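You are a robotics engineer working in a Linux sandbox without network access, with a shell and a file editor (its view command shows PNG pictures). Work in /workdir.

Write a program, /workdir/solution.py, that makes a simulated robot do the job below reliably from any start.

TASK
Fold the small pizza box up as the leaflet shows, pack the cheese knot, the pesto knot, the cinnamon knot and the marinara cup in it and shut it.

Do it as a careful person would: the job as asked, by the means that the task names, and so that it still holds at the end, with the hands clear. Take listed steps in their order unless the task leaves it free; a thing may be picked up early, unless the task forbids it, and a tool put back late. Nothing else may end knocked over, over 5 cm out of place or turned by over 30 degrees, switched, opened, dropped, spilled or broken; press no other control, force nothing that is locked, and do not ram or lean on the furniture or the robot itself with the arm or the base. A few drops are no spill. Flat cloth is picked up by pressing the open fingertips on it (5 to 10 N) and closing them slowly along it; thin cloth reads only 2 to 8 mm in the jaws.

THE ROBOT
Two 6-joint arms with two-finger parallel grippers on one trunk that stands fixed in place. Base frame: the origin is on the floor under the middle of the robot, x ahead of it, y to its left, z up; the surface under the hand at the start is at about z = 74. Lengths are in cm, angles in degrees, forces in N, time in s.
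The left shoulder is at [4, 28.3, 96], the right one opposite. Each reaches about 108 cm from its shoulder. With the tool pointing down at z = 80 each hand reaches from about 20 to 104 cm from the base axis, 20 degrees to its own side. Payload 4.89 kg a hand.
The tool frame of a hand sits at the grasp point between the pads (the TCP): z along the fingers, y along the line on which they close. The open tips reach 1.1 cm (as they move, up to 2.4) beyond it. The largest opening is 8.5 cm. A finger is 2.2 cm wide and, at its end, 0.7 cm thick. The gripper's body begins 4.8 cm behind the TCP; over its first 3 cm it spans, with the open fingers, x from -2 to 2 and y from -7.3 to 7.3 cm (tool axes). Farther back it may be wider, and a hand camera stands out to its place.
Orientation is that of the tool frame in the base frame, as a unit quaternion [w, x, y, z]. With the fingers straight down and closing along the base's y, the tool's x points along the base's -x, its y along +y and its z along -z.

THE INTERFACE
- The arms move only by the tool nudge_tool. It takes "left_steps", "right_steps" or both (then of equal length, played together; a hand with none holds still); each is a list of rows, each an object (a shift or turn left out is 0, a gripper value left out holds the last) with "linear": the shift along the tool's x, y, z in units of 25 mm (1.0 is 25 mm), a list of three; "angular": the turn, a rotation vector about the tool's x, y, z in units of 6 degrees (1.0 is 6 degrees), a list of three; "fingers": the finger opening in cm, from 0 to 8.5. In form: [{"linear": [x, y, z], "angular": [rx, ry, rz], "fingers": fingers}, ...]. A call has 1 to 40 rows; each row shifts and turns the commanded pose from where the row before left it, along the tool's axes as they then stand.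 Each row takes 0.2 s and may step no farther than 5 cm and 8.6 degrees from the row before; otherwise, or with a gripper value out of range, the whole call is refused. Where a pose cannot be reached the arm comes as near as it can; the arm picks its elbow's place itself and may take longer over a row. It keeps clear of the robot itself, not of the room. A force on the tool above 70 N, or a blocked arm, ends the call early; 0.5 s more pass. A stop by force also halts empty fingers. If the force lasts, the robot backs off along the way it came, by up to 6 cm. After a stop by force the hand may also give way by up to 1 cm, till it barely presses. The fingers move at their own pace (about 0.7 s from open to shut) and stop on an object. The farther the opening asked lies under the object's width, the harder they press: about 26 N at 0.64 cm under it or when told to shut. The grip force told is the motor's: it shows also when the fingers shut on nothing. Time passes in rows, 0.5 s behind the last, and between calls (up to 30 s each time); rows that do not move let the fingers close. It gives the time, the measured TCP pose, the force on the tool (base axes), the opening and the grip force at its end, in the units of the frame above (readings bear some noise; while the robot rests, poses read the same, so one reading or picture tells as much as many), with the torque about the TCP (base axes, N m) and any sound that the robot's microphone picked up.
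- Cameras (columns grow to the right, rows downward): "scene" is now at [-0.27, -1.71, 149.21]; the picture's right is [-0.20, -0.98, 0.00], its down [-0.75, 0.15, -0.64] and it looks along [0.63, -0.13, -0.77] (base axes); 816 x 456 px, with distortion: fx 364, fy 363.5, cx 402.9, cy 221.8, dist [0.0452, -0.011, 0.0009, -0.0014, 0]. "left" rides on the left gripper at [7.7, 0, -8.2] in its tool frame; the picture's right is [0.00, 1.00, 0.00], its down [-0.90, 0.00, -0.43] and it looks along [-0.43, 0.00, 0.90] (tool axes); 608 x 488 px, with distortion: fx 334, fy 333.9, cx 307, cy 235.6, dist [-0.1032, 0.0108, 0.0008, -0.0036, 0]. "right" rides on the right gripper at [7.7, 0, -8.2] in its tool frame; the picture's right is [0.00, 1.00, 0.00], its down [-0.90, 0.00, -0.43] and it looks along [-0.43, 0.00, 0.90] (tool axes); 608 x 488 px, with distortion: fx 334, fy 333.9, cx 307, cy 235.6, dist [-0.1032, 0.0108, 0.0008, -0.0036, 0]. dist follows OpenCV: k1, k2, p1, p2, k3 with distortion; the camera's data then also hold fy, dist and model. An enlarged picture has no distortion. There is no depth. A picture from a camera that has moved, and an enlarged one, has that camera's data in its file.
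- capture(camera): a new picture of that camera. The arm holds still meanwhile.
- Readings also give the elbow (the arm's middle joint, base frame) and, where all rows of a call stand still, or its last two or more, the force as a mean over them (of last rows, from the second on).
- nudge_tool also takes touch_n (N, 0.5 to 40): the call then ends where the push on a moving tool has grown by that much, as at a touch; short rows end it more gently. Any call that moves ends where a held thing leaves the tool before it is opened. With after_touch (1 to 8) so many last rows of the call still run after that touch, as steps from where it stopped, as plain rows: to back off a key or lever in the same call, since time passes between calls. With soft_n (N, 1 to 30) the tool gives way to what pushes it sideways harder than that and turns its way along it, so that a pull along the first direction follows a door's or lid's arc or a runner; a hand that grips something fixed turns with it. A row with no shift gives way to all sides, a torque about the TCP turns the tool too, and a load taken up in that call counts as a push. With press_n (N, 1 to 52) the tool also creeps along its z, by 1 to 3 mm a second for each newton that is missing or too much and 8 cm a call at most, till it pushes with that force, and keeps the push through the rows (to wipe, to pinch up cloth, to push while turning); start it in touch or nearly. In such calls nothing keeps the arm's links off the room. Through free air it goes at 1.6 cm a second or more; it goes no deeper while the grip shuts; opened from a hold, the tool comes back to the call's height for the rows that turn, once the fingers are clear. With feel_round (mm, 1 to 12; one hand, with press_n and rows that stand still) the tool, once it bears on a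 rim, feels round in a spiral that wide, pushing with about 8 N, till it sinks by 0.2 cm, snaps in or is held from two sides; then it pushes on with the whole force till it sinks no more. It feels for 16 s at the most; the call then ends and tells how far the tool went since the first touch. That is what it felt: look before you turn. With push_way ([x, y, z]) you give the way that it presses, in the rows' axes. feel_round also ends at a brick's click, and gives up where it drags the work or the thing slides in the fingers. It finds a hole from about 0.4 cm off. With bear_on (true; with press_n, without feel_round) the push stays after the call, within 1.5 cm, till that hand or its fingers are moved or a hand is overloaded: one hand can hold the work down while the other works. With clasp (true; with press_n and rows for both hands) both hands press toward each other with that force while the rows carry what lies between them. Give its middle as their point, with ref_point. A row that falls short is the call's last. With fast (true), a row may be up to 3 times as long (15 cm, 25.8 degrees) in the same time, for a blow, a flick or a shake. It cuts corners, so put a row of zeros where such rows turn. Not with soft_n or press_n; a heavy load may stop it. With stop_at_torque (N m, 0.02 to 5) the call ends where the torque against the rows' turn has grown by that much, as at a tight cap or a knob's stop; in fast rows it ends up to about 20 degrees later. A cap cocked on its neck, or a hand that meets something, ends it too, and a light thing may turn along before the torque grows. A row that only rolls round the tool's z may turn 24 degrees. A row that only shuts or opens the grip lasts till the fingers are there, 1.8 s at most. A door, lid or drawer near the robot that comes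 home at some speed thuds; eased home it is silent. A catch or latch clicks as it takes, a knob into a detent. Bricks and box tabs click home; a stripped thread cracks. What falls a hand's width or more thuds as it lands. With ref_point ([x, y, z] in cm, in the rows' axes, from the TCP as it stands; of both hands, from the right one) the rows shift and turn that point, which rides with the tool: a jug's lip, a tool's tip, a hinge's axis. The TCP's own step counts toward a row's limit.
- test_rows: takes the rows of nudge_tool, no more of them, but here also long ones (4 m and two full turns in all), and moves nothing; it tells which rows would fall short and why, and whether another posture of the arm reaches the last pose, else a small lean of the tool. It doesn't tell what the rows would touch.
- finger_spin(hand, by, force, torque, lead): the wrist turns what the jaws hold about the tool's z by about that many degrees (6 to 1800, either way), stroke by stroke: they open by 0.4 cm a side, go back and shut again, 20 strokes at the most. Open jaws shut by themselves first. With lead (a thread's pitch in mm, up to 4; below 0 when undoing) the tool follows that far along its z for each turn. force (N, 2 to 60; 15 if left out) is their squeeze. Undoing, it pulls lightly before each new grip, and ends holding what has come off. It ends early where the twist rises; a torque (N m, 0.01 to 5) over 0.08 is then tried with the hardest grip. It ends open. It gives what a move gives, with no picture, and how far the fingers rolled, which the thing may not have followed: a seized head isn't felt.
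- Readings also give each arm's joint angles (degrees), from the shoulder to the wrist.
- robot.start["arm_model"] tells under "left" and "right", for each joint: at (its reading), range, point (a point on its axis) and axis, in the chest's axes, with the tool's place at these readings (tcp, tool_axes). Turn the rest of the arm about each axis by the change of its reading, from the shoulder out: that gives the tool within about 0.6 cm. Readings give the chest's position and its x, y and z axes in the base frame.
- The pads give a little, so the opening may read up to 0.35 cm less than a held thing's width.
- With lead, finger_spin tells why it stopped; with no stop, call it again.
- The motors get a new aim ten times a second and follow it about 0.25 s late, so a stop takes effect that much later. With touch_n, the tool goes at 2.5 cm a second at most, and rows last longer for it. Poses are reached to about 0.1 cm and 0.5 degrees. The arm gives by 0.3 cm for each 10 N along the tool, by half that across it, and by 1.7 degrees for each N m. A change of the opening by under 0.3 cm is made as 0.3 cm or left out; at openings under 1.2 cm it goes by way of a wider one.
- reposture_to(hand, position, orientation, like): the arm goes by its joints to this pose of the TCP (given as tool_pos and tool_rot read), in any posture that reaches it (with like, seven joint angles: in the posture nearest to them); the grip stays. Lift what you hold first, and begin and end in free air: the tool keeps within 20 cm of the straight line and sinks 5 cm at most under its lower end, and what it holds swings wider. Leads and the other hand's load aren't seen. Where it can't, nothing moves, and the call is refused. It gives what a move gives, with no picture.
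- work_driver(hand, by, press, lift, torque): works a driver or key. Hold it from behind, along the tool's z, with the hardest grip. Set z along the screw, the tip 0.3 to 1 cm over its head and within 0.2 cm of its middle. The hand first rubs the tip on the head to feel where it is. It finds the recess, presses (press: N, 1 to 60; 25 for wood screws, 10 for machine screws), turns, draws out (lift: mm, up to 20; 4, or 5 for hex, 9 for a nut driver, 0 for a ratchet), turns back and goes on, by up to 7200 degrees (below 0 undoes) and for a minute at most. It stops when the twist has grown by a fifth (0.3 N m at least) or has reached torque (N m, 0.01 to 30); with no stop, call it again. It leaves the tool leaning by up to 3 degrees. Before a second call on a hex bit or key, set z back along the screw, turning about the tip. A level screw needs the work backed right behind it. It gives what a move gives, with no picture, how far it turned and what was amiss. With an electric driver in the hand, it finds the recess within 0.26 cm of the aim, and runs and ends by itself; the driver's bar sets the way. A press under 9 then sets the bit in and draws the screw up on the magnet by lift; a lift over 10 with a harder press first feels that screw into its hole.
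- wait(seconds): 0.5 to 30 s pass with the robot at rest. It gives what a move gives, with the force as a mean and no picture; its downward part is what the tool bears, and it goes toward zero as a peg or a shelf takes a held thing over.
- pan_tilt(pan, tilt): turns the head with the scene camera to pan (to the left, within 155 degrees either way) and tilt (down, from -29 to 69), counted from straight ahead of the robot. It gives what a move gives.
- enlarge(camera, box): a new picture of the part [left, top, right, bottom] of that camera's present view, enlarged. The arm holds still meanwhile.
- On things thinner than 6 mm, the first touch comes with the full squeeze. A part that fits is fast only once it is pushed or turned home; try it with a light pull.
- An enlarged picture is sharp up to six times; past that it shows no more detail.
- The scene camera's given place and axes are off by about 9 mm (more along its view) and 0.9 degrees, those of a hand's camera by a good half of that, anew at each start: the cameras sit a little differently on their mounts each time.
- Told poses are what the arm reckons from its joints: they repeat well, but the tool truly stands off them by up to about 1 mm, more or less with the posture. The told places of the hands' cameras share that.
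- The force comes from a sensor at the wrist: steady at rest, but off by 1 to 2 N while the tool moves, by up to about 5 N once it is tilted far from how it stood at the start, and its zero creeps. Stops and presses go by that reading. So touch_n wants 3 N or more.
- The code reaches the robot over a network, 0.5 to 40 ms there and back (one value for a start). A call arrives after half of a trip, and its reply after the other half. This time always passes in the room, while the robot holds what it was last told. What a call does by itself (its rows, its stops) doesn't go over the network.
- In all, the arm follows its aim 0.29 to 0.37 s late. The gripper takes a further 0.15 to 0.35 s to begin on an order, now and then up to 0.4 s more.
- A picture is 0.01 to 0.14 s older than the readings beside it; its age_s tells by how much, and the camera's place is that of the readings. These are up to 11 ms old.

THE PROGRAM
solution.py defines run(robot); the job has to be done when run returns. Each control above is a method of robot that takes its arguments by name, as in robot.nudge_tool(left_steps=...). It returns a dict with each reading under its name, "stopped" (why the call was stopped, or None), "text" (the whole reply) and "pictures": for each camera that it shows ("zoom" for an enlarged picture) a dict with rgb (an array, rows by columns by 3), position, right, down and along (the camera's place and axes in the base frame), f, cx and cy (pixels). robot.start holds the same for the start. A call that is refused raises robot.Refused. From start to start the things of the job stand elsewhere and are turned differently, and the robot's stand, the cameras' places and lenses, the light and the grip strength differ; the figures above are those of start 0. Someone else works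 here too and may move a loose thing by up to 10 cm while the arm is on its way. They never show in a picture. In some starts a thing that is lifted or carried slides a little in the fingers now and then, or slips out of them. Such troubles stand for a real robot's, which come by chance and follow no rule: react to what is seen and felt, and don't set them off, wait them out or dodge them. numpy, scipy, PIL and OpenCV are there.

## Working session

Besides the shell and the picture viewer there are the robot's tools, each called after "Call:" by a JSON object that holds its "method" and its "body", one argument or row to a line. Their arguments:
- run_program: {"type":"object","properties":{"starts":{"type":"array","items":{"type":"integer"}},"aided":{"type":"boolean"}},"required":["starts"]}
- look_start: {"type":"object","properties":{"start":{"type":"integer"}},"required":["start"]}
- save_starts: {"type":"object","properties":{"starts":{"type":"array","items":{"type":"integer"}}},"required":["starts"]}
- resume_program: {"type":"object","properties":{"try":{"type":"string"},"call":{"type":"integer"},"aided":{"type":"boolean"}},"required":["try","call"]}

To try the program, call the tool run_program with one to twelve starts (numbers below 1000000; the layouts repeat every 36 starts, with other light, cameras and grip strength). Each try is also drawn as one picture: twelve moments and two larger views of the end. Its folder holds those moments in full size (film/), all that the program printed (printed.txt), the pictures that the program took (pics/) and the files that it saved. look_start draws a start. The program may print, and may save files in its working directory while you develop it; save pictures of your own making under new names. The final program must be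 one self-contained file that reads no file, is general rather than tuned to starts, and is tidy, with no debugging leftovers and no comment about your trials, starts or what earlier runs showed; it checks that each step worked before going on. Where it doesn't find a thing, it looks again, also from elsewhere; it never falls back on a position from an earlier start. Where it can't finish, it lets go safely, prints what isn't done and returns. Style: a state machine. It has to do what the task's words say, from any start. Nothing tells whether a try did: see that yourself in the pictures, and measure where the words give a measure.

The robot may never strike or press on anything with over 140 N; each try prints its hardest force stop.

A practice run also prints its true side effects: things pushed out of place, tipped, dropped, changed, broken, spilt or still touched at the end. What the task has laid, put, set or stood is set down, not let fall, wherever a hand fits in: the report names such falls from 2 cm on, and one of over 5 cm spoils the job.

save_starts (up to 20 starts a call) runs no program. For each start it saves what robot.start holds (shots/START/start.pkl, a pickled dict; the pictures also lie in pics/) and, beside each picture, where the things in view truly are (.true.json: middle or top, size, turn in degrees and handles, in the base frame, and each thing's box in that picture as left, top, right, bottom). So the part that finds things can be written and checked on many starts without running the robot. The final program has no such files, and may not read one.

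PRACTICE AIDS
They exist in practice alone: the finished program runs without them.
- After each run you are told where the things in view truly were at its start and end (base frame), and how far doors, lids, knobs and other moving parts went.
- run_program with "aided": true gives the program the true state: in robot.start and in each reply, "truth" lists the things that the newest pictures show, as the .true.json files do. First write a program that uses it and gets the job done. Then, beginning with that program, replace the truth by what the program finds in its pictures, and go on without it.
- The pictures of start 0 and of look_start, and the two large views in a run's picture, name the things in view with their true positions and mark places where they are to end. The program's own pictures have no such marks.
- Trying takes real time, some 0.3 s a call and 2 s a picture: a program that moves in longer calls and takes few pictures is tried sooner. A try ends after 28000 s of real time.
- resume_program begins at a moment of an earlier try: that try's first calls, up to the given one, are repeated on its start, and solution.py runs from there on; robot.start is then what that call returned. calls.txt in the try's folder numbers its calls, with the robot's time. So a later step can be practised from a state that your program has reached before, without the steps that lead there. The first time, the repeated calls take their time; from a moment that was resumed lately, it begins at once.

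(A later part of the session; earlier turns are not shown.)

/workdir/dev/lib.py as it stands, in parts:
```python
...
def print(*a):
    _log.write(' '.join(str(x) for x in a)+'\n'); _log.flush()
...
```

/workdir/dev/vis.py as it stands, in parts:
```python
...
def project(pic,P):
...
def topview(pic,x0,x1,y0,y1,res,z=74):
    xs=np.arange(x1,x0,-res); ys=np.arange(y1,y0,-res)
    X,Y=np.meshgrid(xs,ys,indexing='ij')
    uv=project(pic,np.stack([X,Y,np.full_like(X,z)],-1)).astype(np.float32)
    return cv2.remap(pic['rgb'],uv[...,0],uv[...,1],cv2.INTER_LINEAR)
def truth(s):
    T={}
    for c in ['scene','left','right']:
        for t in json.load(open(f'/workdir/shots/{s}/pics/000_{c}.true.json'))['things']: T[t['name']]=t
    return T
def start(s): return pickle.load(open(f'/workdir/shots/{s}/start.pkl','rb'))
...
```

Call:
{"method": "run_program", "body": {
  "starts": [0,2,4,7,12,29,30],
  "aided": true
}}

```text
start 0: the program ran to its end; ended at 166 s after 100 calls; force stops 0; side effects: none; picture: runs/039_start0/film.png
truly, at the start (base frame, cm): small pizza box middle [78.5, -23.0, 74.1], turned -136.0 degrees; cheese knot middle [51.6, 12.8, 75.7], turned -92.0 degrees; small pizza box inside top [78.6, -23.1, 74.3], turned -136.0 degrees; pesto knot middle [51.3, 4.4, 75.7], turned -42.0 degrees; cinnamon knot middle [60.0, 12.6, 75.7], turned 8.0 degrees; marinara cup middle [59.7, 4.2, 75.7], turned -92.0 degrees; small pizza box right front ear middle [61.6, -22.2, 74.1], turned to -0.0 degrees (shut 90.0, open 0.0); order tray middle [55.6, 8.5, 74.6], turned -92.0 degrees; small pizza box inner wall middle [66.1, -10.0, 74.1], turned to 0.0 degrees (shut 90.0, open 0.0); small pizza box wall top middle [68.1, -12.1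, 74.1], turned to -0.0 degrees (shut 90.0, open 0.0); small pizza box front wall middle [70.1, -14.1, 74.1], turned to -0.0 degrees (shut 90.0, open 0.0); small pizza box right side middle [70.0, -31.1, 74.1], turned to 0.0 degrees (shut 90.0, open 0.0); small pizza box left front ear middle [78.5, -6.1, 74.1], turned to -0.0 degrees (shut 90.0, open 0.0)
truly, at the end (base frame, cm): small pizza box middle [78.5, -23.0, 74.1], turned -136.0 degrees; cheese knot middle [78.4, -27.7, 75.6], turned -136.0 degrees; small pizza box inside top [78.6, -23.1, 74.3], turned -136.0 degrees; pesto knot middle [83.4, -23.0, 75.6], turned -85.0 degrees; cinnamon knot middle [73.6, -22.8, 75.6], turned -37.0 degrees; marinara cup middle [78.6, -18.1, 75.6], turned -136.0 degrees; small pizza box left side middle [87.0, -14.9, 74.1], turned to 0.0 degrees (shut 90.0, open 0.0); small pizza box front wall middle [70.1, -14.1, 74.1], turned to 0.0 degrees (shut 90.0, open 0.0); small pizza box left front ear middle [78.5, -6.1, 74.1], turned to 0.0 degrees (shut 90.0, open 0.0); small pizza box wall top middle [68.1, -12.1, 74.1], turned to 0.0 degrees (shut 90.0, open 0.0); small pizza box inner wall middle [66.1, -10.0, 74.1], turned to 0.0 degrees (shut 90.0, open 0.0); small pizza box right side middle [70.0, -31.1, 74.1], turned to 0.0 degrees (shut 90.0, open 0.0); small pizza box back wall middle [86.9, -31.8, 74.1], turned to 0.0 degrees (shut 90.0, open 0.0); small pizza box right front ear middle [61.6, -22.2, 74.1], turned to 0.0 degrees (shut 90.0, open 0.0); small pizza box left back ear middle [95.4, -23.7, 74.1], turned to 0.0 degrees (shut 90.0, open 0.0); small pizza box right back ear middle [78.4, -39.9, 74.1], turned to 0.0 degrees (shut 90.0, open 0.0)
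truly, parts that move: small pizza box right front ear turns from 90 (shut) to 0 (open) degrees: -0 at the start, -0 to -0 on the way, 0 at the end; small pizza box inner wall turns from 90 (shut) to 0 (open) degrees: 0 at the start, 0 to 0 on the way, 0 at the end; small pizza box wall top turns from 90 (shut) to 0 (open) degrees: -0 at the start, -0 to -0 on the way, 0 at the end; small pizza box front wall turns from 90 (shut) to 0 (open) degrees: -0 at the start, -0 to -0 on the way, 0 at the end; small pizza box right side turns from 90 (shut) to 0 (open) degrees: 0 at the start, 0 to 0 on the way, 0 at the end; small pizza box left front ear turns from 90 (shut) to 0 (open) degrees: -0 at the start, -0 to -0 on the way, 0 at the end; small pizza box back wall turns from 90 (shut) to 0 (open) degrees: -0 at the start, -0 to -0 on the way, 0 at the end; small pizza box right back ear turns from 90 (shut) to 0 (open) degrees: 0 at the start, 0 to 0 on the way, 0 at the end

start 2: the program ran to its end; ended at 176 s after 101 calls; force stops 0; side effects: none; picture: runs/039_start2/film.png
truly, at the start (base frame, cm): small pizza box middle [48.3, -68.1, 74.1], turned -137.0 degrees; cheese knot middle [53.9, -9.1, 75.7], turned -138.0 degrees; small pizza box inside top [48.4, -68.2, 74.3], turned -137.0 degrees; pesto knot middle [47.7, -14.8, 75.7], turned -88.0 degrees; cinnamon knot middle [59.5, -15.4, 75.7], turned -38.0 degrees; marinara cup middle [53.3, -21.0, 75.7], turned -138.0 degrees; small pizza box front wall middle [40.0, -59.2, 74.1], turned to -0.0 degrees (shut 90.0, open 0.0); small pizza box wall top middle [38.0, -57.0, 74.1], turned to -0.0 degrees (shut 90.0, open 0.0); order tray middle [53.6, -15.1, 74.6], turned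 -138.0 degrees; small pizza box inner wall middle [36.1, -55.0, 74.1], turned to -0.0 degrees (shut 90.0, open 0.0); small pizza box left front ear middle [48.5, -51.2, 74.1], turned to -0.0 degrees (shut 90.0, open 0.0); small pizza box right front ear middle [31.4, -67.1, 74.1], turned to -0.0 degrees (shut 90.0, open 0.0); small pizza box left side middle [56.9, -60.2, 74.1], turned to 0.0 degrees (shut 90.0, open 0.0); small pizza box right side middle [39.7, -76.1, 74.1], turned to 0.0 degrees (shut 90.0, open 0.0); small pizza box back wall middle [56.6, -77.1, 74.1], turned to -0.0 degrees (shut 90.0, open 0.0); small pizza box left back ear middle [65.2, -69.1, 74.1], turned to 0.0 degrees (shut 90.0, open 0.0)
truly, at the end (base frame, cm): small pizza box middle [48.3, -68.1, 74.1], turned -137.0 degrees; cheese knot middle [48.0, -72.9, 75.6], turned 132.0 degrees; small pizza box inside top [48.4, -68.2, 74.3], turned -137.0 degrees; pesto knot middle [53.4, -68.2, 75.6], turned -86.0 degrees; cinnamon knot middle [43.5, -67.9, 75.6], turned -128.0 degrees; marinara cup middle [48.6, -63.4, 75.6], turned -137.0 degrees; small pizza box left side middle [56.9, -60.2, 74.2], turned to 0.0 degrees (shut 90.0, open 0.0); small pizza box front wall middle [40.0, -59.2, 74.2], turned to 0.0 degrees (shut 90.0, open 0.0); small pizza box left front ear middle [48.5, -51.2, 74.2], turned to 0.0 degrees (shut 90.0, open 0.0); small pizza box wall top middle [38.0, -57.0, 74.2], turned to -0.0 degrees (shut 90.0, open 0.0); small pizza box inner wall middle [36.1, -55.0, 74.2], turned to -0.0 degrees (shut 90.0, open 0.0); small pizza box right side middle [39.7, -76.1, 74.1], turned to 0.0 degrees (shut 90.0, open 0.0); small pizza box back wall middle [56.6, -77.1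, 74.2], turned to 0.0 degrees (shut 90.0, open 0.0); small pizza box left back ear middle [65.2, -69.1, 74.2], turned to 0.0 degrees (shut 90.0, open 0.0); small pizza box right front ear middle [31.4, -67.1, 74.2], turned to 0.0 degrees (shut 90.0, open 0.0); small pizza box right back ear middle [48.0, -85.0, 74.2], turned to 0.0 degrees (shut 90.0, open 0.0)
truly, parts that move: small pizza box front wall turns from 90 (shut) to 0 (open) degrees: -0 at the start, -0 to -0 on the way, 0 at the end; small pizza box wall top turns from 90 (shut) to 0 (open) degrees: -0 at the start, -0 to -0 on the way, -0 at the end; small pizza box inner wall turns from 90 (shut) to 0 (open) degrees: -0 at the start, -0 to -0 on the way, -0 at the end; small pizza box left front ear turns from 90 (shut) to 0 (open) degrees: -0 at the start, -0 to -0 on the way, 0 at the end; small pizza box right front ear turns from 90 (shut) to 0 (open) degrees: -0 at the start, -0 to -0 on the way, 0 at the end; small pizza box left side turns from 90 (shut) to 0 (open) degrees: 0 at the start, 0 to 0 on the way, 0 at the end; small pizza box right side turns from 90 (shut) to 0 (open) degrees: 0 at the start, 0 to 0 on the way, 0 at the end; small pizza box back wall turns from 90 (shut) to 0 (open) degrees: -0 at the start, -0 to -0 on the way, 0 at the end

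start 4: the program ran to its end; ended at 165 s after 104 calls; force stops 0; side effects: none; picture: runs/039_start4/film.png
truly, at the start (base frame, cm): small pizza box middle [79.4, -19.2, 74.1], turned 178.0 degrees; cheese knot middle [72.0, 12.1, 75.7], turned 6.0 degrees; small pizza box inside top [79.4, -19.4, 74.3], turned 178.0 degrees; pesto knot middle [80.4, 12.9, 75.7], turned 56.0 degrees; cinnamon knot middle [71.2, 20.5, 75.7], turned 106.0 degrees; marinara cup middle [79.6, 21.3, 75.7], turned 6.0 degrees; small pizza box right side middle [67.7, -18.8, 74.1], turned to 0.0 degrees (shut 90.0, open 0.0); small pizza box right back ear middle [67.3, -31.0, 74.1], turned to 0.0 degrees (shut 90.0, open 0.0); small pizza box right front ear middle [68.1, -6.6, 74.1], turned to -0.0 degrees (shut 90.0, open 0.0); small pizza box back wall middle [79.0, -31.4, 74.1], turned to -0.0 degrees (shut 90.0, open 0.0); small pizza box front wall middle [79.8, -7.0, 74.1], turned to -0.0 degrees (shut 90.0, open 0.0); small pizza box wall top middle [79.8, -4.1, 74.1], turned to -0.0 degrees (shut 90.0, open 0.0); small pizza box right lid wing middle [67.9, -43.1, 74.1], turned to 0.0 degrees (shut 90.0, open 0.0); order tray middle [75.8, 16.7, 74.6], turned 6.0 degrees; small pizza box inner wall middle [79.9, -1.3, 74.1], turned to -0.0 degrees (shut 90.0, open 0.0); small pizza box left side middle [91.1, -19.6, 74.1], turned to 0.0 degrees (shut 90.0, open 0.0)
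truly, at the end (base frame, cm): small pizza box middle [79.4, -19.2, 74.1], turned 178.0 degrees; cheese knot middle [76.0, -22.5, 75.6], turned -2.0 degrees; small pizza box inside top [79.4, -19.4, 74.3], turned 178.0 degrees; pesto knot middle [82.8, -23.0, 75.6], turned 43.0 degrees; cinnamon knot middle [76.1, -15.8, 75.6], turned 97.0 degrees; marinara cup middle [79.6, 21.3, 75.7], turned 6.0 degrees; small pizza box back wall middle [79.1, -31.4, 74.1], turned to 0.0 degrees (shut 90.0, open 0.0); small pizza box right side middle [67.7, -18.8, 74.2], turned to 0.0 degrees (shut 90.0, open 0.0); small pizza box left side middle [91.1, -19.5, 74.2], turned to 0.0 degrees (shut 90.0, open 0.0); small pizza box front wall middle [79.8, -7.0, 74.2], turned to 0.0 degrees (shut 90.0, open 0.0); small pizza box right back ear middle [67.4, -31.0, 74.2], turned to 0.0 degrees (shut 90.0, open 0.0); small pizza box left back ear middle [90.8, -31.7, 74.2], turned to 0.0 degrees (shut 90.0, open 0.0); small pizza box wall top middle [79.9, -4.1, 74.2], turned to 0.0 degrees (shut 90.0, open 0.0); small pizza box right front ear middle [68.1, -6.6, 74.2], turned to 0.0 degrees (shut 90.0, open 0.0); small pizza box left front ear middle [91.5, -7.3, 74.2], turned to 0.0 degrees (shut 90.0, open 0.0); small pizza box inner wall middle [80.0, -1.2, 74.2], turned to -0.0 degrees (shut 90.0, open 0.0)
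truly, parts that move: small pizza box right side turns from 90 (shut) to 0 (open) degrees: 0 at the start, 0 to 0 on the way, 0 at the end; small pizza box right back ear turns from 90 (shut) to 0 (open) degrees: 0 at the start, 0 to 0 on the way, 0 at the end; small pizza box right front ear turns from 90 (shut) to 0 (open) degrees: -0 at the start, -0 to -0 on the way, 0 at the end; small pizza box back wall turns from 90 (shut) to 0 (open) degrees: -0 at the start, -0 to -0 on the way, 0 at the end; small pizza box front wall turns from 90 (shut) to 0 (open) degrees: -0 at the start, -0 to -0 on the way, 0 at the end; small pizza box wall top turns from 90 (shut) to 0 (open) degrees: -0 at the start, -0 to -0 on the way, 0 at the end; small pizza box right lid wing turns from 90 (shut) to 0 (open) degrees: 0 at the start, 0 to 0 on the way, 0 at the end; small pizza box inner wall turns from 90 (shut) to 0 (open) degrees: -0 at the start, -0 to -0 on the way, -0 at the end

start 7: the program crashed; ended at 61 s after 27 calls; force stops 0; side effects: none; picture: runs/039_start7/film.png
truly, at the start (base frame, cm): small pizza box middle [50.4, -53.0, 74.1], turned -170.0 degrees; cheese knot middle [62.0, -10.8, 75.7], turned 176.0 degrees; small pizza box inside top [50.5, -53.1, 74.3], turned -170.0 degrees; pesto knot middle [53.7, -10.2, 75.7], turned -134.0 degrees; cinnamon knot middle [61.5, -19.1, 75.7], turned -84.0 degrees; marinara cup middle [53.1, -18.6, 75.7], turned 176.0 degrees; small pizza box right side middle [38.9, -55.0, 74.1], turned to 0.0 degrees (shut 90.0, open 0.0); small pizza box right back ear middle [41.1, -67.0, 74.1], turned to 0.0 degrees (shut 90.0, open 0.0); small pizza box back wall middle [52.6, -65.0,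 74.1], turned to -0.0 degrees (shut 90.0, open 0.0); small pizza box right front ear middle [36.8, -43.0, 74.1], turned to -0.0 degrees (shut 90.0, open 0.0); small pizza box front wall middle [48.3, -40.9, 74.1], turned to -0.0 degrees (shut 90.0, open 0.0); small pizza box left side middle [62.0, -50.9, 74.1], turned to 0.0 degrees (shut 90.0, open 0.0); small pizza box right lid wing middle [44.2, -78.7, 74.1], turned to 0.0 degrees (shut 90.0, open 0.0); small pizza box wall top middle [47.8, -38.1, 74.1], turned to -0.0 degrees (shut 90.0, open 0.0); small pizza box left back ear middle [64.1, -62.9, 74.1], turned to 0.0 degrees (shut 90.0, open 0.0); small pizza box lid middle [54.7, -76.5, 74.1], turned to 0.0 degrees (shut 90.0, open 0.0)
truly, at the end (base frame, cm): small pizza box middle [50.4, -53.0, 74.1], turned -170.0 degrees; cheese knot middle [62.0, -10.8, 75.7], turned 176.0 degrees; small pizza box inside top [50.5, -53.1, 74.3], turned -170.0 degrees; pesto knot middle [53.7, -10.2, 75.7], turned -134.0 degrees; cinnamon knot middle [61.5, -19.1, 75.7], turned -84.0 degrees; marinara cup middle [53.1, -18.6, 75.7], turned 176.0 degrees; small pizza box right side middle [38.9, -55.0, 74.1], turned to 0.0 degrees (shut 90.0, open 0.0); small pizza box right back ear middle [41.1, -67.0, 74.1], turned to 0.0 degrees (shut 90.0, open 0.0); small pizza box back wall middle [52.6, -65.0, 74.1], turned to -0.0 degrees (shut 90.0, open 0.0); small pizza box right front ear middle [36.8, -43.0, 74.1], turned to -0.0 degrees (shut 90.0, open 0.0); small pizza box right lid wing middle [44.2, -78.7, 74.1], turned to 0.0 degrees (shut 90.0, open 0.0); small pizza box front wall middle [48.3, -40.9, 74.1], turned to -0.0 degrees (shut 90.0, open 0.0); small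 pizza box lid middle [54.7, -76.5, 74.1], turned to 0.0 degrees (shut 90.0, open 0.0); small pizza box wall top middle [47.8, -38.1, 74.1], turned to -0.0 degrees (shut 90.0, open 0.0); small pizza box left side middle [62.0, -50.9, 74.1], turned to 0.0 degrees (shut 90.0, open 0.0); small pizza box left back ear middle [64.1, -62.9, 74.1], turned to 0.0 degrees (shut 90.0, open 0.0)
truly, parts that move: small pizza box right side turns from 90 (shut) to 0 (open) degrees: 0 at the start, 0 to 0 on the way, 0 at the end; small pizza box right back ear turns from 90 (shut) to 0 (open) degrees: 0 at the start, 0 to 0 on the way, 0 at the end; small pizza box back wall turns from 90 (shut) to 0 (open) degrees: -0 at the start, -0 to -0 on the way, -0 at the end; small pizza box right front ear turns from 90 (shut) to 0 (open) degrees: -0 at the start, -0 to -0 on the way, -0 at the end; small pizza box front wall turns from 90 (shut) to 0 (open) degrees: -0 at the start, -0 to -0 on the way, -0 at the end; small pizza box left side turns from 90 (shut) to 0 (open) degrees: 0 at the start, 0 to 0 on the way, 0 at the end; small pizza box right lid wing turns from 90 (shut) to 0 (open) degrees: 0 at the start, 0 to 0 on the way, 0 at the end; small pizza box wall top turns from 90 (shut) to 0 (open) degrees: -0 at the start, -0 to -0 on the way, -0 at the end
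Traceback (most recent call last):
  File "solution.py", line 450, in run
    g=lookpose(h,A(s.T['order tray']['centre']),30,[0,90,180,270]); s.travel(h,g); s.go(**{h:[s.cmd[h]]},hold=1); shot(h,'tray')
                   ~~~^^^^^^^^^^^^^^
KeyError: 'order tray'

start 12: the program ran to its end; ended at 171 s after 101 calls; force stops 0; side effects: none; picture: runs/039_start12/film.png
truly, at the start (base frame, cm): small pizza box middle [75.9, -18.8, 74.1], turned -127.0 degrees; cheese knot middle [43.5, 26.0, 75.7], turned -57.0 degrees; small pizza box inside top [76.0, -18.9, 74.3], turned -127.0 degrees; pesto knot middle [48.1, 18.9, 75.7], turned -7.0 degrees; cinnamon knot middle [50.6, 30.6, 75.7], turned 43.0 degrees; marinara cup middle [55.1, 23.5, 75.7], turned -57.0 degrees; small pizza box right front ear middle [59.0, -20.7, 74.1], turned to -0.0 degrees (shut 90.0, open 0.0); small pizza box inner wall middle [61.5, -7.9, 74.1], turned to -0.0 degrees (shut 90.0, open 0.0); small pizza box wall top middle [63.8, -9.6, 74.1], turned to -0.0 degrees (shut 90.0, open 0.0); small pizza box front wall middle [66.1, -11.4, 74.1], turned to -0.0 degrees (shut 90.0, open 0.0); small pizza box right side middle [68.8, -28.1, 74.1], turned to 0.0 degrees (shut 90.0, open 0.0); order tray middle [49.3, 24.7, 74.6], turned -57.0 degrees; small pizza box left front ear middle [73.2, -2.0, 74.1], turned to -0.0 degrees (shut 90.0, open 0.0); small pizza box right back ear middle [78.5, -35.4, 74.1], turned to 0.0 degrees (shut 90.0, open 0.0)
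truly, at the end (base frame, cm): small pizza box middle [75.9, -18.8, 74.1], turned -127.0 degrees; cheese knot middle [76.6, -23.5, 75.6], turned -128.0 degrees; small pizza box inside top [76.0, -18.9, 74.3], turned -127.0 degrees; pesto knot middle [81.0, -18.1, 75.6], turned -76.0 degrees; cinnamon knot middle [71.3, -19.5, 75.6], turned -27.0 degrees; marinara cup middle [75.4, -14.0, 75.6], turned -127.0 degrees; small pizza box left side middle [82.9, -9.4, 74.2], turned to 0.0 degrees (shut 90.0, open 0.0); small pizza box front wall middle [66.1, -11.4, 74.2], turned to 0.0 degrees (shut 90.0, open 0.0); small pizza box left front ear middle [73.2, -2.0, 74.2], turned to 0.0 degrees (shut 90.0, open 0.0); small pizza box wall top middle [63.8, -9.6, 74.2], turned to -0.0 degrees (shut 90.0, open 0.0); small pizza box inner wall middle [61.5, -7.9, 74.2], turned to -0.0 degrees (shut 90.0, open 0.0); small pizza box right side middle [68.8, -28.1, 74.1], turned to 0.0 degrees (shut 90.0, open 0.0); small pizza box back wall middle [85.6, -26.1, 74.2], turned to 0.0 degrees (shut 90.0, open 0.0); small pizza box left back ear middle [92.6, -16.8, 74.2], turned to 0.0 degrees (shut 90.0, open 0.0); small pizza box right front ear middle [59.0, -20.7, 74.2], turned to 0.0 degrees (shut 90.0, open 0.0); small pizza box right back ear middle [78.5, -35.4, 74.2], turned to 0.0 degrees (shut 90.0, open 0.0)
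truly, parts that move: small pizza box right front ear turns from 90 (shut) to 0 (open) degrees: -0 at the start, -0 to -0 on the way, 0 at the end; small pizza box inner wall turns from 90 (shut) to 0 (open) degrees: -0 at the start, -0 to -0 on the way, -0 at the end; small pizza box wall top turns from 90 (shut) to 0 (open) degrees: -0 at the start, -0 to -0 on the way, -0 at the end; small pizza box front wall turns from 90 (shut) to 0 (open) degrees: -0 at the start, -0 to -0 on the way, 0 at the end; small pizza box right side turns from 90 (shut) to 0 (open) degrees: 0 at the start, 0 to 0 on the way, 0 at the end; small pizza box left front ear turns from 90 (shut) to 0 (open) degrees: -0 at the start, -0 to -0 on the way, 0 at the end; small pizza box right back ear turns from 90 (shut) to 0 (open) degrees: 0 at the start, 0 to 0 on the way, 0 at the end; small pizza box back wall turns from 90 (shut) to 0 (open) degrees: -0 at the start, -0 to -0 on the way, 0 at the end

start 29: the program ran to its end; ended at 176 s after 103 calls; force stops 0; side effects: pesto knot broken; picture: runs/039_start29/film.png
truly, at the start (base frame, cm): small pizza box middle [86.1, -20.6, 74.1], turned 43.0 degrees; cheese knot middle [37.8, 20.0, 75.7], turned -51.0 degrees; small pizza box inside top [86.0, -20.5, 74.3], turned 43.0 degrees; pesto knot middle [43.1, 13.5, 75.7], turned -1.0 degrees; cinnamon knot middle [44.4, 25.3, 75.7], turned 49.0 degrees; marinara cup middle [49.6, 18.8, 75.7], turned -51.0 degrees; order tray middle [43.7, 19.4, 74.6], turned -51.0 degrees; small pizza box lid flap middle [62.1, 5.1, 74.1], turned to 0.0 degrees (shut 90.0, open 0.0); small pizza box left lid wing middle [61.7, -10.2, 74.1], turned to 0.0 degrees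 (shut 90.0, open 0.0); small pizza box left back ear middle [69.3, -19.7, 74.1], turned to 0.0 degrees (shut 90.0, open 0.0); small pizza box right lid wing middle [77.4, 4.4, 74.1], turned to 0.0 degrees (shut 90.0, open 0.0); small pizza box lid middle [69.8, -3.1, 74.1], turned to 0.0 degrees (shut 90.0, open 0.0); box leaflet middle [94.9, 14.5, 87.3], turned -36.0 degrees; small pizza box back wall middle [77.8, -11.7, 74.1], turned to -0.0 degrees (shut 90.0, open 0.0); small pizza box left side middle [77.5, -28.6, 74.1], turned to 0.0 degrees (shut 90.0, open 0.0)
truly, at the end (base frame, cm): small pizza box middle [86.1, -20.6, 74.1], turned 43.0 degrees; cheese knot middle [86.3, -15.8, 75.6], turned -138.0 degrees; small pizza box inside top [86.0, -20.5, 74.3], turned 43.0 degrees; pesto knot middle [81.3, -20.4, 75.6], turned -82.0 degrees; cinnamon knot middle [91.0, -20.6, 75.6], turned -38.0 degrees; marinara cup middle [85.8, -25.4, 75.6], turned -137.0 degrees; small pizza box left side middle [77.5, -28.6, 74.2], turned to 0.0 degrees (shut 90.0, open 0.0); small pizza box front wall middle [94.5, -29.6, 74.2], turned to 0.0 degrees (shut 90.0, open 0.0); small pizza box left front ear middle [85.9, -37.6, 74.2], turned to 0.0 degrees (shut 90.0, open 0.0); small pizza box wall top middle [96.4, -31.7, 74.2], turned to -0.0 degrees (shut 90.0, open 0.0); small pizza box inner wall middle [98.4, -33.8, 74.2], turned to -0.0 degrees (shut 90.0, open 0.0); small pizza box right side middle [94.7, -12.6, 74.1], turned to 0.0 degrees (shut 90.0, open 0.0); small pizza box back wall middle [77.8, -11.7, 74.1], turned to 0.0 degrees (shut 90.0, open 0.0); small pizza box left back ear middle [69.3, -19.7, 74.2], turned to 0.0 degrees (shut 90.0, open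 0.0); small pizza box right front ear middle [103.0, -21.6, 74.2], turned to 0.0 degrees (shut 90.0, open 0.0); small pizza box right back ear middle [86.4, -3.8, 74.2], turned to 0.0 degrees (shut 90.0, open 0.0)
truly, parts that move: small pizza box lid flap turns from 90 (shut) to 0 (open) degrees: 0 at the start, 0 to 0 on the way, -0 at the end; small pizza box left lid wing turns from 90 (shut) to 0 (open) degrees: 0 at the start, 0 to 0 on the way, 0 at the end; small pizza box left back ear turns from 90 (shut) to 0 (open) degrees: 0 at the start, 0 to 0 on the way, 0 at the end; small pizza box right lid wing turns from 90 (shut) to 0 (open) degrees: 0 at the start, 0 to 0 on the way, 0 at the end; small pizza box lid turns from 90 (shut) to 0 (open) degrees: 0 at the start, 0 to 0 on the way, -0 at the end; small pizza box back wall turns from 90 (shut) to 0 (open) degrees: -0 at the start, -0 to -0 on the way, 0 at the end; small pizza box left side turns from 90 (shut) to 0 (open) degrees: 0 at the start, 0 to 0 on the way, 0 at the end; small pizza box right back ear turns from 90 (shut) to 0 (open) degrees: 0 at the start, 0 to 0 on the way, 0 at the end

start 30: the program ran to its end; ended at 176 s after 100 calls; force stops 0; side effects: none; picture: runs/039_start30/film.png
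truly, at the start (base frame, cm): small pizza box middle [44.9, -64.5, 74.1], turned -171.0 degrees; cheese knot middle [41.7, -21.6, 75.7], turned 33.0 degrees; small pizza box inside top [44.9, -64.7, 74.3], turned -171.0 degrees; pesto knot middle [48.8, -17.0, 75.7], turned 83.0 degrees; cinnamon knot middle [37.1, -14.5, 75.7], turned 133.0 degrees; marinara cup middle [44.2, -10.0, 75.7], turned 33.0 degrees; order tray middle [42.9, -15.8, 74.6], turned 33.0 degrees; small pizza box inner wall middle [42.1, -46.8, 74.1], turned to -0.0 degrees (shut 90.0, open 0.0); small pizza box wall top middle [42.5, -49.6, 74.1], turned to -0.0 degrees (shut 90.0, open 0.0); small pizza box front wall middle [43.0, -52.4, 74.1], turned to -0.0 degrees (shut 90.0, open 0.0); small pizza box right front ear middle [31.4, -54.2, 74.1], turned to -0.0 degrees (shut 90.0, open 0.0); small pizza box left front ear middle [54.5, -50.6, 74.1], turned to -0.0 degrees (shut 90.0, open 0.0); small pizza box right side middle [33.3, -66.3, 74.1], turned to 0.0 degrees (shut 90.0, open 0.0); small pizza box left side middle [56.5, -62.7, 74.1], turned to 0.0 degrees (shut 90.0, open 0.0); box leaflet middle [77.1, -52.2, 87.3], turned -103.0 degrees; small pizza box back wall middle [46.8, -76.6, 74.1], turned to -0.0 degrees (shut 90.0, open 0.0)
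truly, at the end (base frame, cm): small pizza box middle [44.9, -64.5, 74.1], turned -171.0 degrees; cheese knot middle [42.1, -68.4, 75.6], turned 8.0 degrees; small pizza box inside top [44.9, -64.7, 74.3], turned -171.0 degrees; pesto knot middle [48.7, -67.3, 75.6], turned 60.0 degrees; cinnamon knot middle [41.0, -61.7, 75.6], turned 108.0 degrees; marinara cup middle [47.7, -60.6, 75.6], turned 9.0 degrees; small pizza box left side middle [56.5, -62.7, 74.2], turned to 0.0 degrees (shut 90.0, open 0.0); small pizza box front wall middle [43.0, -52.4, 74.2], turned to 0.0 degrees (shut 90.0, open 0.0); small pizza box left front ear middle [54.5, -50.6, 74.2], turned to 0.0 degrees (shut 90.0, open 0.0); small pizza box wall top middle [42.5, -49.6, 74.2], turned to 0.0 degrees (shut 90.0, open 0.0); small pizza box inner wall middle [42.1, -46.8, 74.2], turned to 0.0 degrees (shut 90.0, open 0.0); small pizza box right side middle [33.3, -66.3, 74.1], turned to 0.0 degrees (shut 90.0, open 0.0); small pizza box back wall middle [46.8, -76.6, 74.1], turned to 0.0 degrees (shut 90.0, open 0.0); small pizza box right front ear middle [31.4, -54.2, 74.1], turned to 0.0 degrees (shut 90.0, open 0.0); small pizza box left back ear middle [58.3, -74.7, 74.2], turned to 0.0 degrees (shut 90.0, open 0.0); small pizza box right back ear middle [35.2, -78.4, 74.1], turned to 0.0 degrees (shut 90.0, open 0.0)
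truly, parts that move: small pizza box inner wall turns from 90 (shut) to 0 (open) degrees: -0 at the start, -0 to -0 on the way, 0 at the end; small pizza box wall top turns from 90 (shut) to 0 (open) degrees: -0 at the start, -0 to -0 on the way, 0 at the end; small pizza box front wall turns from 90 (shut) to 0 (open) degrees: -0 at the start, -0 to -0 on the way, 0 at the end; small pizza box right front ear turns from 90 (shut) to 0 (open) degrees: -0 at the start, -0 to -0 on the way, 0 at the end; small pizza box left front ear turns from 90 (shut) to 0 (open) degrees: -0 at the start, -0 to -0 on the way, 0 at the end; small pizza box right side turns from 90 (shut) to 0 (open) degrees: 0 at the start, 0 to 0 on the way, 0 at the end; small pizza box left side turns from 90 (shut) to 0 (open) degrees: 0 at the start, 0 to 0 on the way, 0 at the end; small pizza box back wall turns from 90 (shut) to 0 (open) degrees: -0 at the start, -0 to -0 on the way, 0 at the end
```

```bash
cd /workdir; python3 - <<'E'
import re
for s in (0,2,4,12,29,30):
    print('==',s); cur=[]
    for l in open(f'runs/039_start{s}/log.txt'):
        if '## close' in l:
            m=re.search(r'close (\w+) \w+ ([\d.]+) ([\d.]+) ([\d.]+)',l); cur.append(f'{float(m[2]):.2f}>{m[3]}:{m[4]}'); n=m[1]
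        elif '## lifted' in l: print(n,' '.join(cur[-4:]),'| lift',' '.join(l.split()[2:4]),end=' '); cur=[]
        elif '## down' in l: print('| down',' '.join(l.split()[2:]),end=' ')
        elif '## at' in l: print('|',re.sub(' +',' ',l.strip()[3:]))
        elif 'STOP' in l or 'out of reach' in l: print('\n   !',re.sub(' +',' ',l.strip())[:60],l.strip()[-80:])
E
```

```text
== 0
cheese 5.49>5.52:0.1 5.18>5.2:0.1 4.87>4.92:0.1 4.56>4.48:1.5 | lift 4.48 0.6 | down 4.48 0.7 [-0.7 0.2 0.2] | at [3.34 3.31 1.6 ] [4.8, 4.6, 2.7]

   ! [57] t=102.9 right p=[51.3 4.42 77.04] err=[ 0. 0.02 -0.01]  =1.5 STOP stopped in row 3 (right hand): the held thing left the tool; the comma
pesto 4.87>4.84:0.2 4.56>4.6:0.4 4.25>4.36:1.5 3.94>4.0:3.3 | lift 4.0 3.4 | down 4.0 3.3 [ 0.3 -0.2 0.4] | at [-3.52 3.4 1.6 ] [4.8, 4.6, 2.7]
cinnamon 5.18>5.16:0.1 4.87>4.84:0.1 4.56>4.56:0.0 4.25>4.4:5.7 | lift 4.4 5.4 | down 4.4 5.7 [ 0.2 -0.3 0.7] | at [ 3.39 -3.55 1.6 ] [4.8, 4.6, 2.7]
marinara 5.80>5.76:0.1 5.49>5.48:0.1 5.18>5.16:0.1 4.87>5.08:17.3 | lift 5.08 17.4 | down 5.08 17.2 [ 0.2 -0.9 0.6] | at [-3.48 -3.46 1.6 ] [5.2, 5.2, 2.7]
== 2

   ! ['left hand out of reach, approached as far as the arm can:  4: joint 3 at its end (1 is at the shoulder); short by 1.0 cm and 0.0 degrees)']

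   ! [39] t=76.0 right p=[53.9 -9.15 77.05] err=[ 0. -0.05 0. ] 0 =0.1 STOP stopped in row 3 (right hand): the held thing left the tool; the comma
cheese 5.18>5.2:0.2 4.87>4.92:0.0 4.56>4.6:0.1 4.25>4.32:2.6 | lift 4.32 2.1 | down 4.32 2.1 [0.6 0.6 0.4] | at [3.49 3.31 1.6 ] [4.8, 4.6, 2.7]
pesto 4.87>4.88:0.2 4.56>4.6:0.6 4.25>4.32:2.7 3.94>4.08:4.9 | lift 4.08 4.8 | down 4.08 5.5 [0.6 0.4 0.6] | at [-3.66 3.55 1.6 ] [4.8, 4.6, 2.7]
cinnamon 5.18>5.2:0.0 4.87>4.92:0.0 4.56>4.6:0.0 4.25>4.44:5.7 | lift 4.44 5.5 | down 4.44 5.2 [0.7 0.5 0.4] | at [ 3.37 -3.42 1.6 ] [4.8, 4.6, 2.7]
marinara 5.80>5.8:0.0 5.49>5.48:0.1 5.18>5.2:0.0 4.87>5.08:17.5 | lift 5.12 17.0 | down 5.12 17.0 [-1.4 0.8 17.4] | at [-3.42 -3.23 1.6 ] [5.2, 5.2, 2.7]
== 4

   ! [36] t=69.4 right p=[71.96 12.13 77.04] err=[-0.04 0.03 -0.0 =0.6 STOP stopped in row 3 (right hand): the held thing left the tool; the comma
cheese 5.18>5.2:0.1 4.87>4.92:0.1 4.56>4.55:0.6 4.25>4.35:2.0 | lift 4.35 1.7 | down 4.35 1.8 [0. 0. 0.4] | at [3.38 3.42 1.6 ] [4.8, 4.6, 2.7]

   ! ['right hand out of reach, approached as far as the arm can: 0: joint 3 at its end (1 is at the shoulder); short by 2.0 cm and 1.0 degrees)']

   ! ['right hand out of reach, approached as far as the arm can: 4: joint 3 at its end (1 is at the shoulder); short by 0.7 cm and 0.0 degrees)']
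pesto 4.87>4.92:0.1 4.56>4.65:0.9 4.25>4.33:1.9 3.94>4.08:3.4 | lift 4.08 3.8 | down 4.45 15.7 [-13.2 -6.1 55.5] | at [-3.53 3.68 1.6 ] [4.8, 4.6, 2.7]
cinnamon 5.18>5.15:0.0 4.87>4.88:0.1 4.56>4.72:2.9 4.25>4.6:7.1 | lift 4.6 6.9 | down 4.6 6.7 [ 0.5 -0.1 1.1] | at [ 3.42 -3.28 1.6 ] [4.8, 4.6, 2.7]

   ! ['right hand out of reach, approached as far as the arm can: 0: joint 3 at its end (1 is at the shoulder); short by 2.7 cm and 0.0 degrees)']

   ! ['right hand out of reach, approached as far as the arm can: 1: joint 3 at its end (1 is at the shoulder); short by 0.9 cm and 0.0 degrees)']

   ! ['right hand out of reach, approached as far as the arm can: 3: joint 3 at its end (1 is at the shoulder); short by 1.4 cm and 0.0 degrees)']
marinara 3.94>3.92:0.0 3.63>3.65:0.0 3.32>3.33:0.1 3.01>3.05:0.1 | lift 3.05 0.0 | down 3.05 0.0 [-0.2 -0.1 0.1] | at [ 1.21 -40.48 1.7 ] [5.2, 5.2, 2.7]
== 12
cheese 5.18>5.24:0.0 4.87>4.92:0.1 4.56>4.55:0.4 4.25>4.37:2.4 | lift 4.32 1.2 
   ! [45] t=85.3 right p=[ 76.63 -23.47 76.92] err=[ 0.06 0.09 -0 =1.3 STOP stopped in row 8 (right hand): the held thing left the tool; the comma
| down 4.32 1.3 [ 0.1 -0.1 0.6] | at [3.33 3.39 1.6 ] [4.8, 4.6, 2.7]
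pesto 4.87>4.92:0.1 4.56>4.49:1.5 4.25>4.28:2.3 3.94>4.07:5.8 | lift 4.07 4.9 | down 4.07 4.1 [0.3 0.3 0.6] | at [-3.63 3.65 1.6 ] [4.8, 4.6, 2.7]
cinnamon 5.18>5.24:0.1 4.87>4.92:0.0 4.56>4.55:0.8 4.25>4.44:5.1 | lift 4.44 4.9 | down 4.44 5.0 [-0.1 -0.4 1.6] | at [ 3.33 -3.25 1.6 ] [4.8, 4.6, 2.7]
marinara 5.80>5.8:0.1 5.49>5.52:0.1 5.18>5.2:0.1 4.87>5.08:17.9 | lift 5.08 17.3 | down 5.08 17.4 [ 0.1 -0.1 0.3] | at [-3.53 -3.29 1.6 ] [5.2, 5.2, 2.7]
== 29

   ! [40] t=72.9 right p=[37.81 19.97 77.04] err=[ 0.01 -0.03 -0. =1.1 STOP stopped in row 3 (right hand): the held thing left the tool; the comma
cheese 5.18>5.24:0.1 4.87>4.9:0.1 4.56>4.56:0.8 4.25>4.33:1.1 | lift 4.33 2.1 | down 4.33 1.6 [-0.2 -0.1 0.1] | at [3.42 3.37 1.6 ] [4.8, 4.6, 2.7]

   ! [59] t=102.5 right p=[43.09 13.56 77.05] err=[-0.01 0.06 0.  =0.8 STOP stopped in row 3 (right hand): the held thing left the tool; the comma

   ! [60] t=104.5 right p=[43.06 13.46 77.01] err=[-0.04 -0.04 -0 =0.0 STOP stopped in row 3 (right hand): the held thing left the tool; the comma
pesto 4.25>4.29:2.6 3.94>4.1:0.8 3.63>3.88:0.0 3.32>3.53:7.2 | lift 3.53 7.0 | down 3.53 6.5 [-0.3 -0.3 -0.4] | at [-3.37 3.42 1.6 ] [4.8, 4.6, 2.7]
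cinnamon 5.18>5.24:0.1 4.87>4.9:0.0 4.56>4.56:0.5 4.25>4.41:6.4 | lift 4.41 6.2 | down 4.41 6.6 [-0.3 -0.2 1.9] | at [ 3.58 -3.34 1.6 ] [4.8, 4.6, 2.7]
marinara 5.80>5.85:0.0 5.49>5.55:0.0 5.18>5.17:0.1 4.87>5.09:16.2 | lift 5.09 17.1 | down 5.09 17.1 [-0.4 0.4 0.3] | at [-3.49 -3.31 1.6 ] [5.2, 5.2, 2.7]
== 30

   ! ['left hand out of reach, approached as far as the arm can:  3: joint 3 at its end (1 is at the shoulder); short by 3.1 cm and 0.0 degrees)']

   ! ['left hand out of reach, approached as far as the arm can:  38 (row 38: the arm would meet the other arm; short by 2.3 cm and 1.0 degrees)']

   ! [39] t=82.2 right p=[ 41.65 -21.66 77.03] err=[-0.05 -0.06 - =0.0 STOP stopped in row 3 (right hand): the held thing left the tool; the comma
cheese 5.18>5.21:0.1 4.87>4.92:0.0 4.56>4.6:0.0 4.25>4.28:2.4 | lift 4.28 1.8 | down 4.28 1.7 [ 0.2 -0.1 -0.4] | at [3.38 3.41 1.6 ] [4.8, 4.6, 2.7]
pesto 5.18>5.16:0.1 4.87>4.84:0.1 4.56>4.56:1.0 4.25>4.28:3.4 | lift 4.28 2.6 | down 4.28 2.3 [-0.3 0.3 -0.5] | at [-3.32 3.36 1.6 ] [4.8, 4.6, 2.7]
cinnamon 5.18>5.24:0.0 4.87>4.92:0.0 4.56>4.56:0.2 4.25>4.44:5.6 | lift 4.44 6.0 | down 4.44 5.7 [ 0.4 -0.7 -0.2] | at [ 3.41 -3.38 1.6 ] [4.8, 4.6, 2.7]
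marinara 5.80>5.76:0.1 5.49>5.47:0.2 5.18>5.16:0.1 4.87>5.08:17.0 | lift 5.08 17.5 | down 5.08 17.1 [ 0.3 -0.4 -0.6] | at [-3.38 -3.41 1.6 ] [5.2, 5.2, 2.7]
```

```bash
cd /workdir; cat > dev/m1.py <<'E'
import pickle, numpy as np, cv2, sys
from PIL import Image
sys.path.insert(0,'/workdir/dev')
from vis import *
rows=[]
for s in (0,2,4,30):
    D=pickle.load(open(f'/workdir/runs/039_start{s}/data.pkl','rb'))
    t=[]
    for tag,c,r,T in D[:5]:
        t.append(topview(r['pictures'][c],5,135,-125,65,0.5))
    rows.append(np.hstack(t))
Image.fromarray(np.vstack(rows)).save('/workdir/pics/m.png')
E
python3 dev/m1.py
```

```text
(no output)
```

View /workdir/pics/m.png

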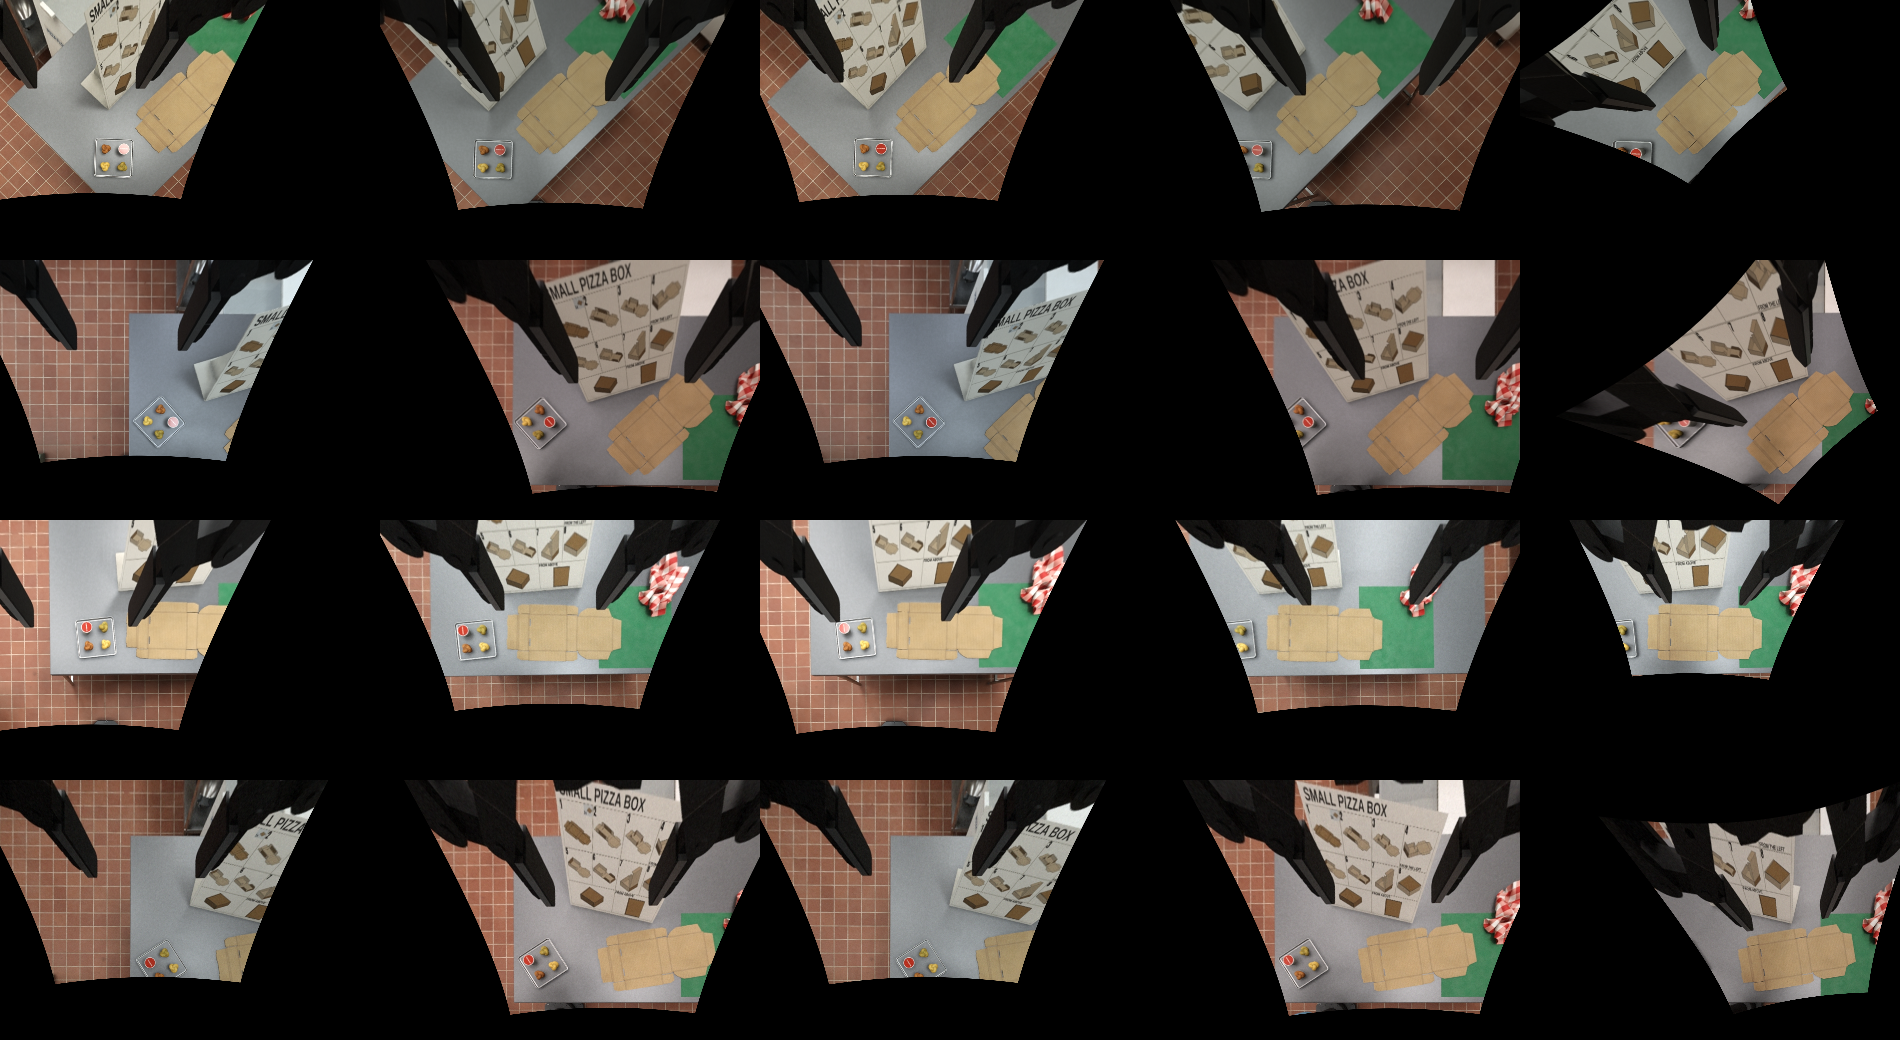

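```bash
cd /workdir; cat > dev/m2.py <<'E'
import sys; sys.path.insert(0,'/workdir/dev')
from vis import *
np.set_printoptions(precision=2,suppress=True,linewidth=200)
rows=[]
for s in range(36):
    d=start(s); T=truth(s); b=T['small pizza box']; a=np.radians(b['yaw']); R=np.array([[np.cos(a),-np.sin(a)],[np.sin(a),np.cos(a)]])
    for c in('left','right'):
        p=d['pictures'][c]; im=cv2.GaussianBlur(p['rgb'].astype(np.float32),(0,0),1.5)+3
        def col(P,z=74.3):
            uv=project(p,np.c_[P,np.full(len(P),z)]).round().astype(int)
            ok=(uv[:,0]>2)&(uv[:,0]<605)&(uv[:,1]>2)&(uv[:,1]<485); v=im[uv[ok,1],uv[ok,0]]; v=v[v.max(1)>50]
            if len(v)<3: return np.full(3,np.nan)
            v=np.median(v,0); return np.array([np.log(v[0]/v[1]),np.log(v[2]/v[1]),v[1]])
        g=np.array([(x,y) for x in range(-8,9,2) for y in range(-18,30,2)])@R.T+b['centre'][:2]
        ring=np.array([(x,y) for x in(-16,16) for y in range(-22,10,2)]+[(x,-23) for x in range(-14,15,2)])@R.T+b['centre'][:2]
        it=[col(np.array(T[n]['centre'][:2])+np.array([(x,y) for x in(-1,0,1) for y in(-1.2,0,1.2)]),76.6) for n in('cheese knot','pesto knot','cinnamon knot','marinara cup')]
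        rows.append([col(g),col(ring,74)]+it)
rows=np.array(rows)
for i,n in enumerate(['card','table','cheese','pesto','cinn','cup']):
    print(n,'\n',np.nanpercentile(rows[:,i],[0,10,50,90,100],axis=0).T)
    if i!=1: print('  rel',np.nanpercentile(rows[:,i,:2]-rows[:,1,:2],[0,10,50,90,100],axis=0).T.tolist().__repr__()[:0],np.nanpercentile(rows[:,i,:2]-rows[:,1,:2],[0,10,50,90,100],axis=0).T.ravel())
E
python3 dev/m2.py
```

```text
card 
 [[  0.12   0.14   0.18   0.23   0.3 ]
 [ -0.46  -0.39  -0.34  -0.3   -0.27]
 [105.68 117.97 140.86 174.61 195.09]]
  rel  [ 0.12  0.15  0.18  0.21  0.34 -0.36 -0.34 -0.32 -0.29 -0.11]
table 
 [[ -0.08  -0.04  -0.     0.04   0.09]
 [ -0.3   -0.09  -0.01   0.01   0.05]
 [ 79.35 107.18 128.33 150.21 164.89]]
cheese 
 [[ -0.     0.14   0.19   0.24   0.33]
 [ -0.91  -0.84  -0.71  -0.5   -0.24]
 [127.48 138.09 160.6  194.74 224.67]]
  rel  [-0.    0.16  0.2   0.24  0.25 -0.87 -0.79 -0.69 -0.5  -0.24]
pesto 
 [[  0.     0.08   0.15   0.23   0.33]
 [ -1.01  -0.9   -0.8   -0.59  -0.28]
 [ 87.23 104.55 129.71 155.09 177.33]]
  rel  [ 0.    0.1   0.15  0.2   0.37 -0.91 -0.87 -0.77 -0.55 -0.25]
cinn 
 [[  0.23   0.28   0.44   0.53   0.55]
 [ -0.84  -0.72  -0.63  -0.46  -0.26]
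 [ 66.91  74.05  96.72 120.73 148.13]]
  rel  [ 0.23  0.28  0.43  0.51  0.53 -0.73 -0.7  -0.62 -0.41 -0.2 ]
cup 
 [[  0.09   0.23   0.82   1.23   1.4 ]
 [ -0.42  -0.34  -0.17  -0.05  -0.01]
 [ 37.8   49.81  83.72 168.2  216.85]]
  rel  [ 0.07  0.21  0.81  1.22  1.41 -0.41 -0.3  -0.14 -0.02  0.06]
```

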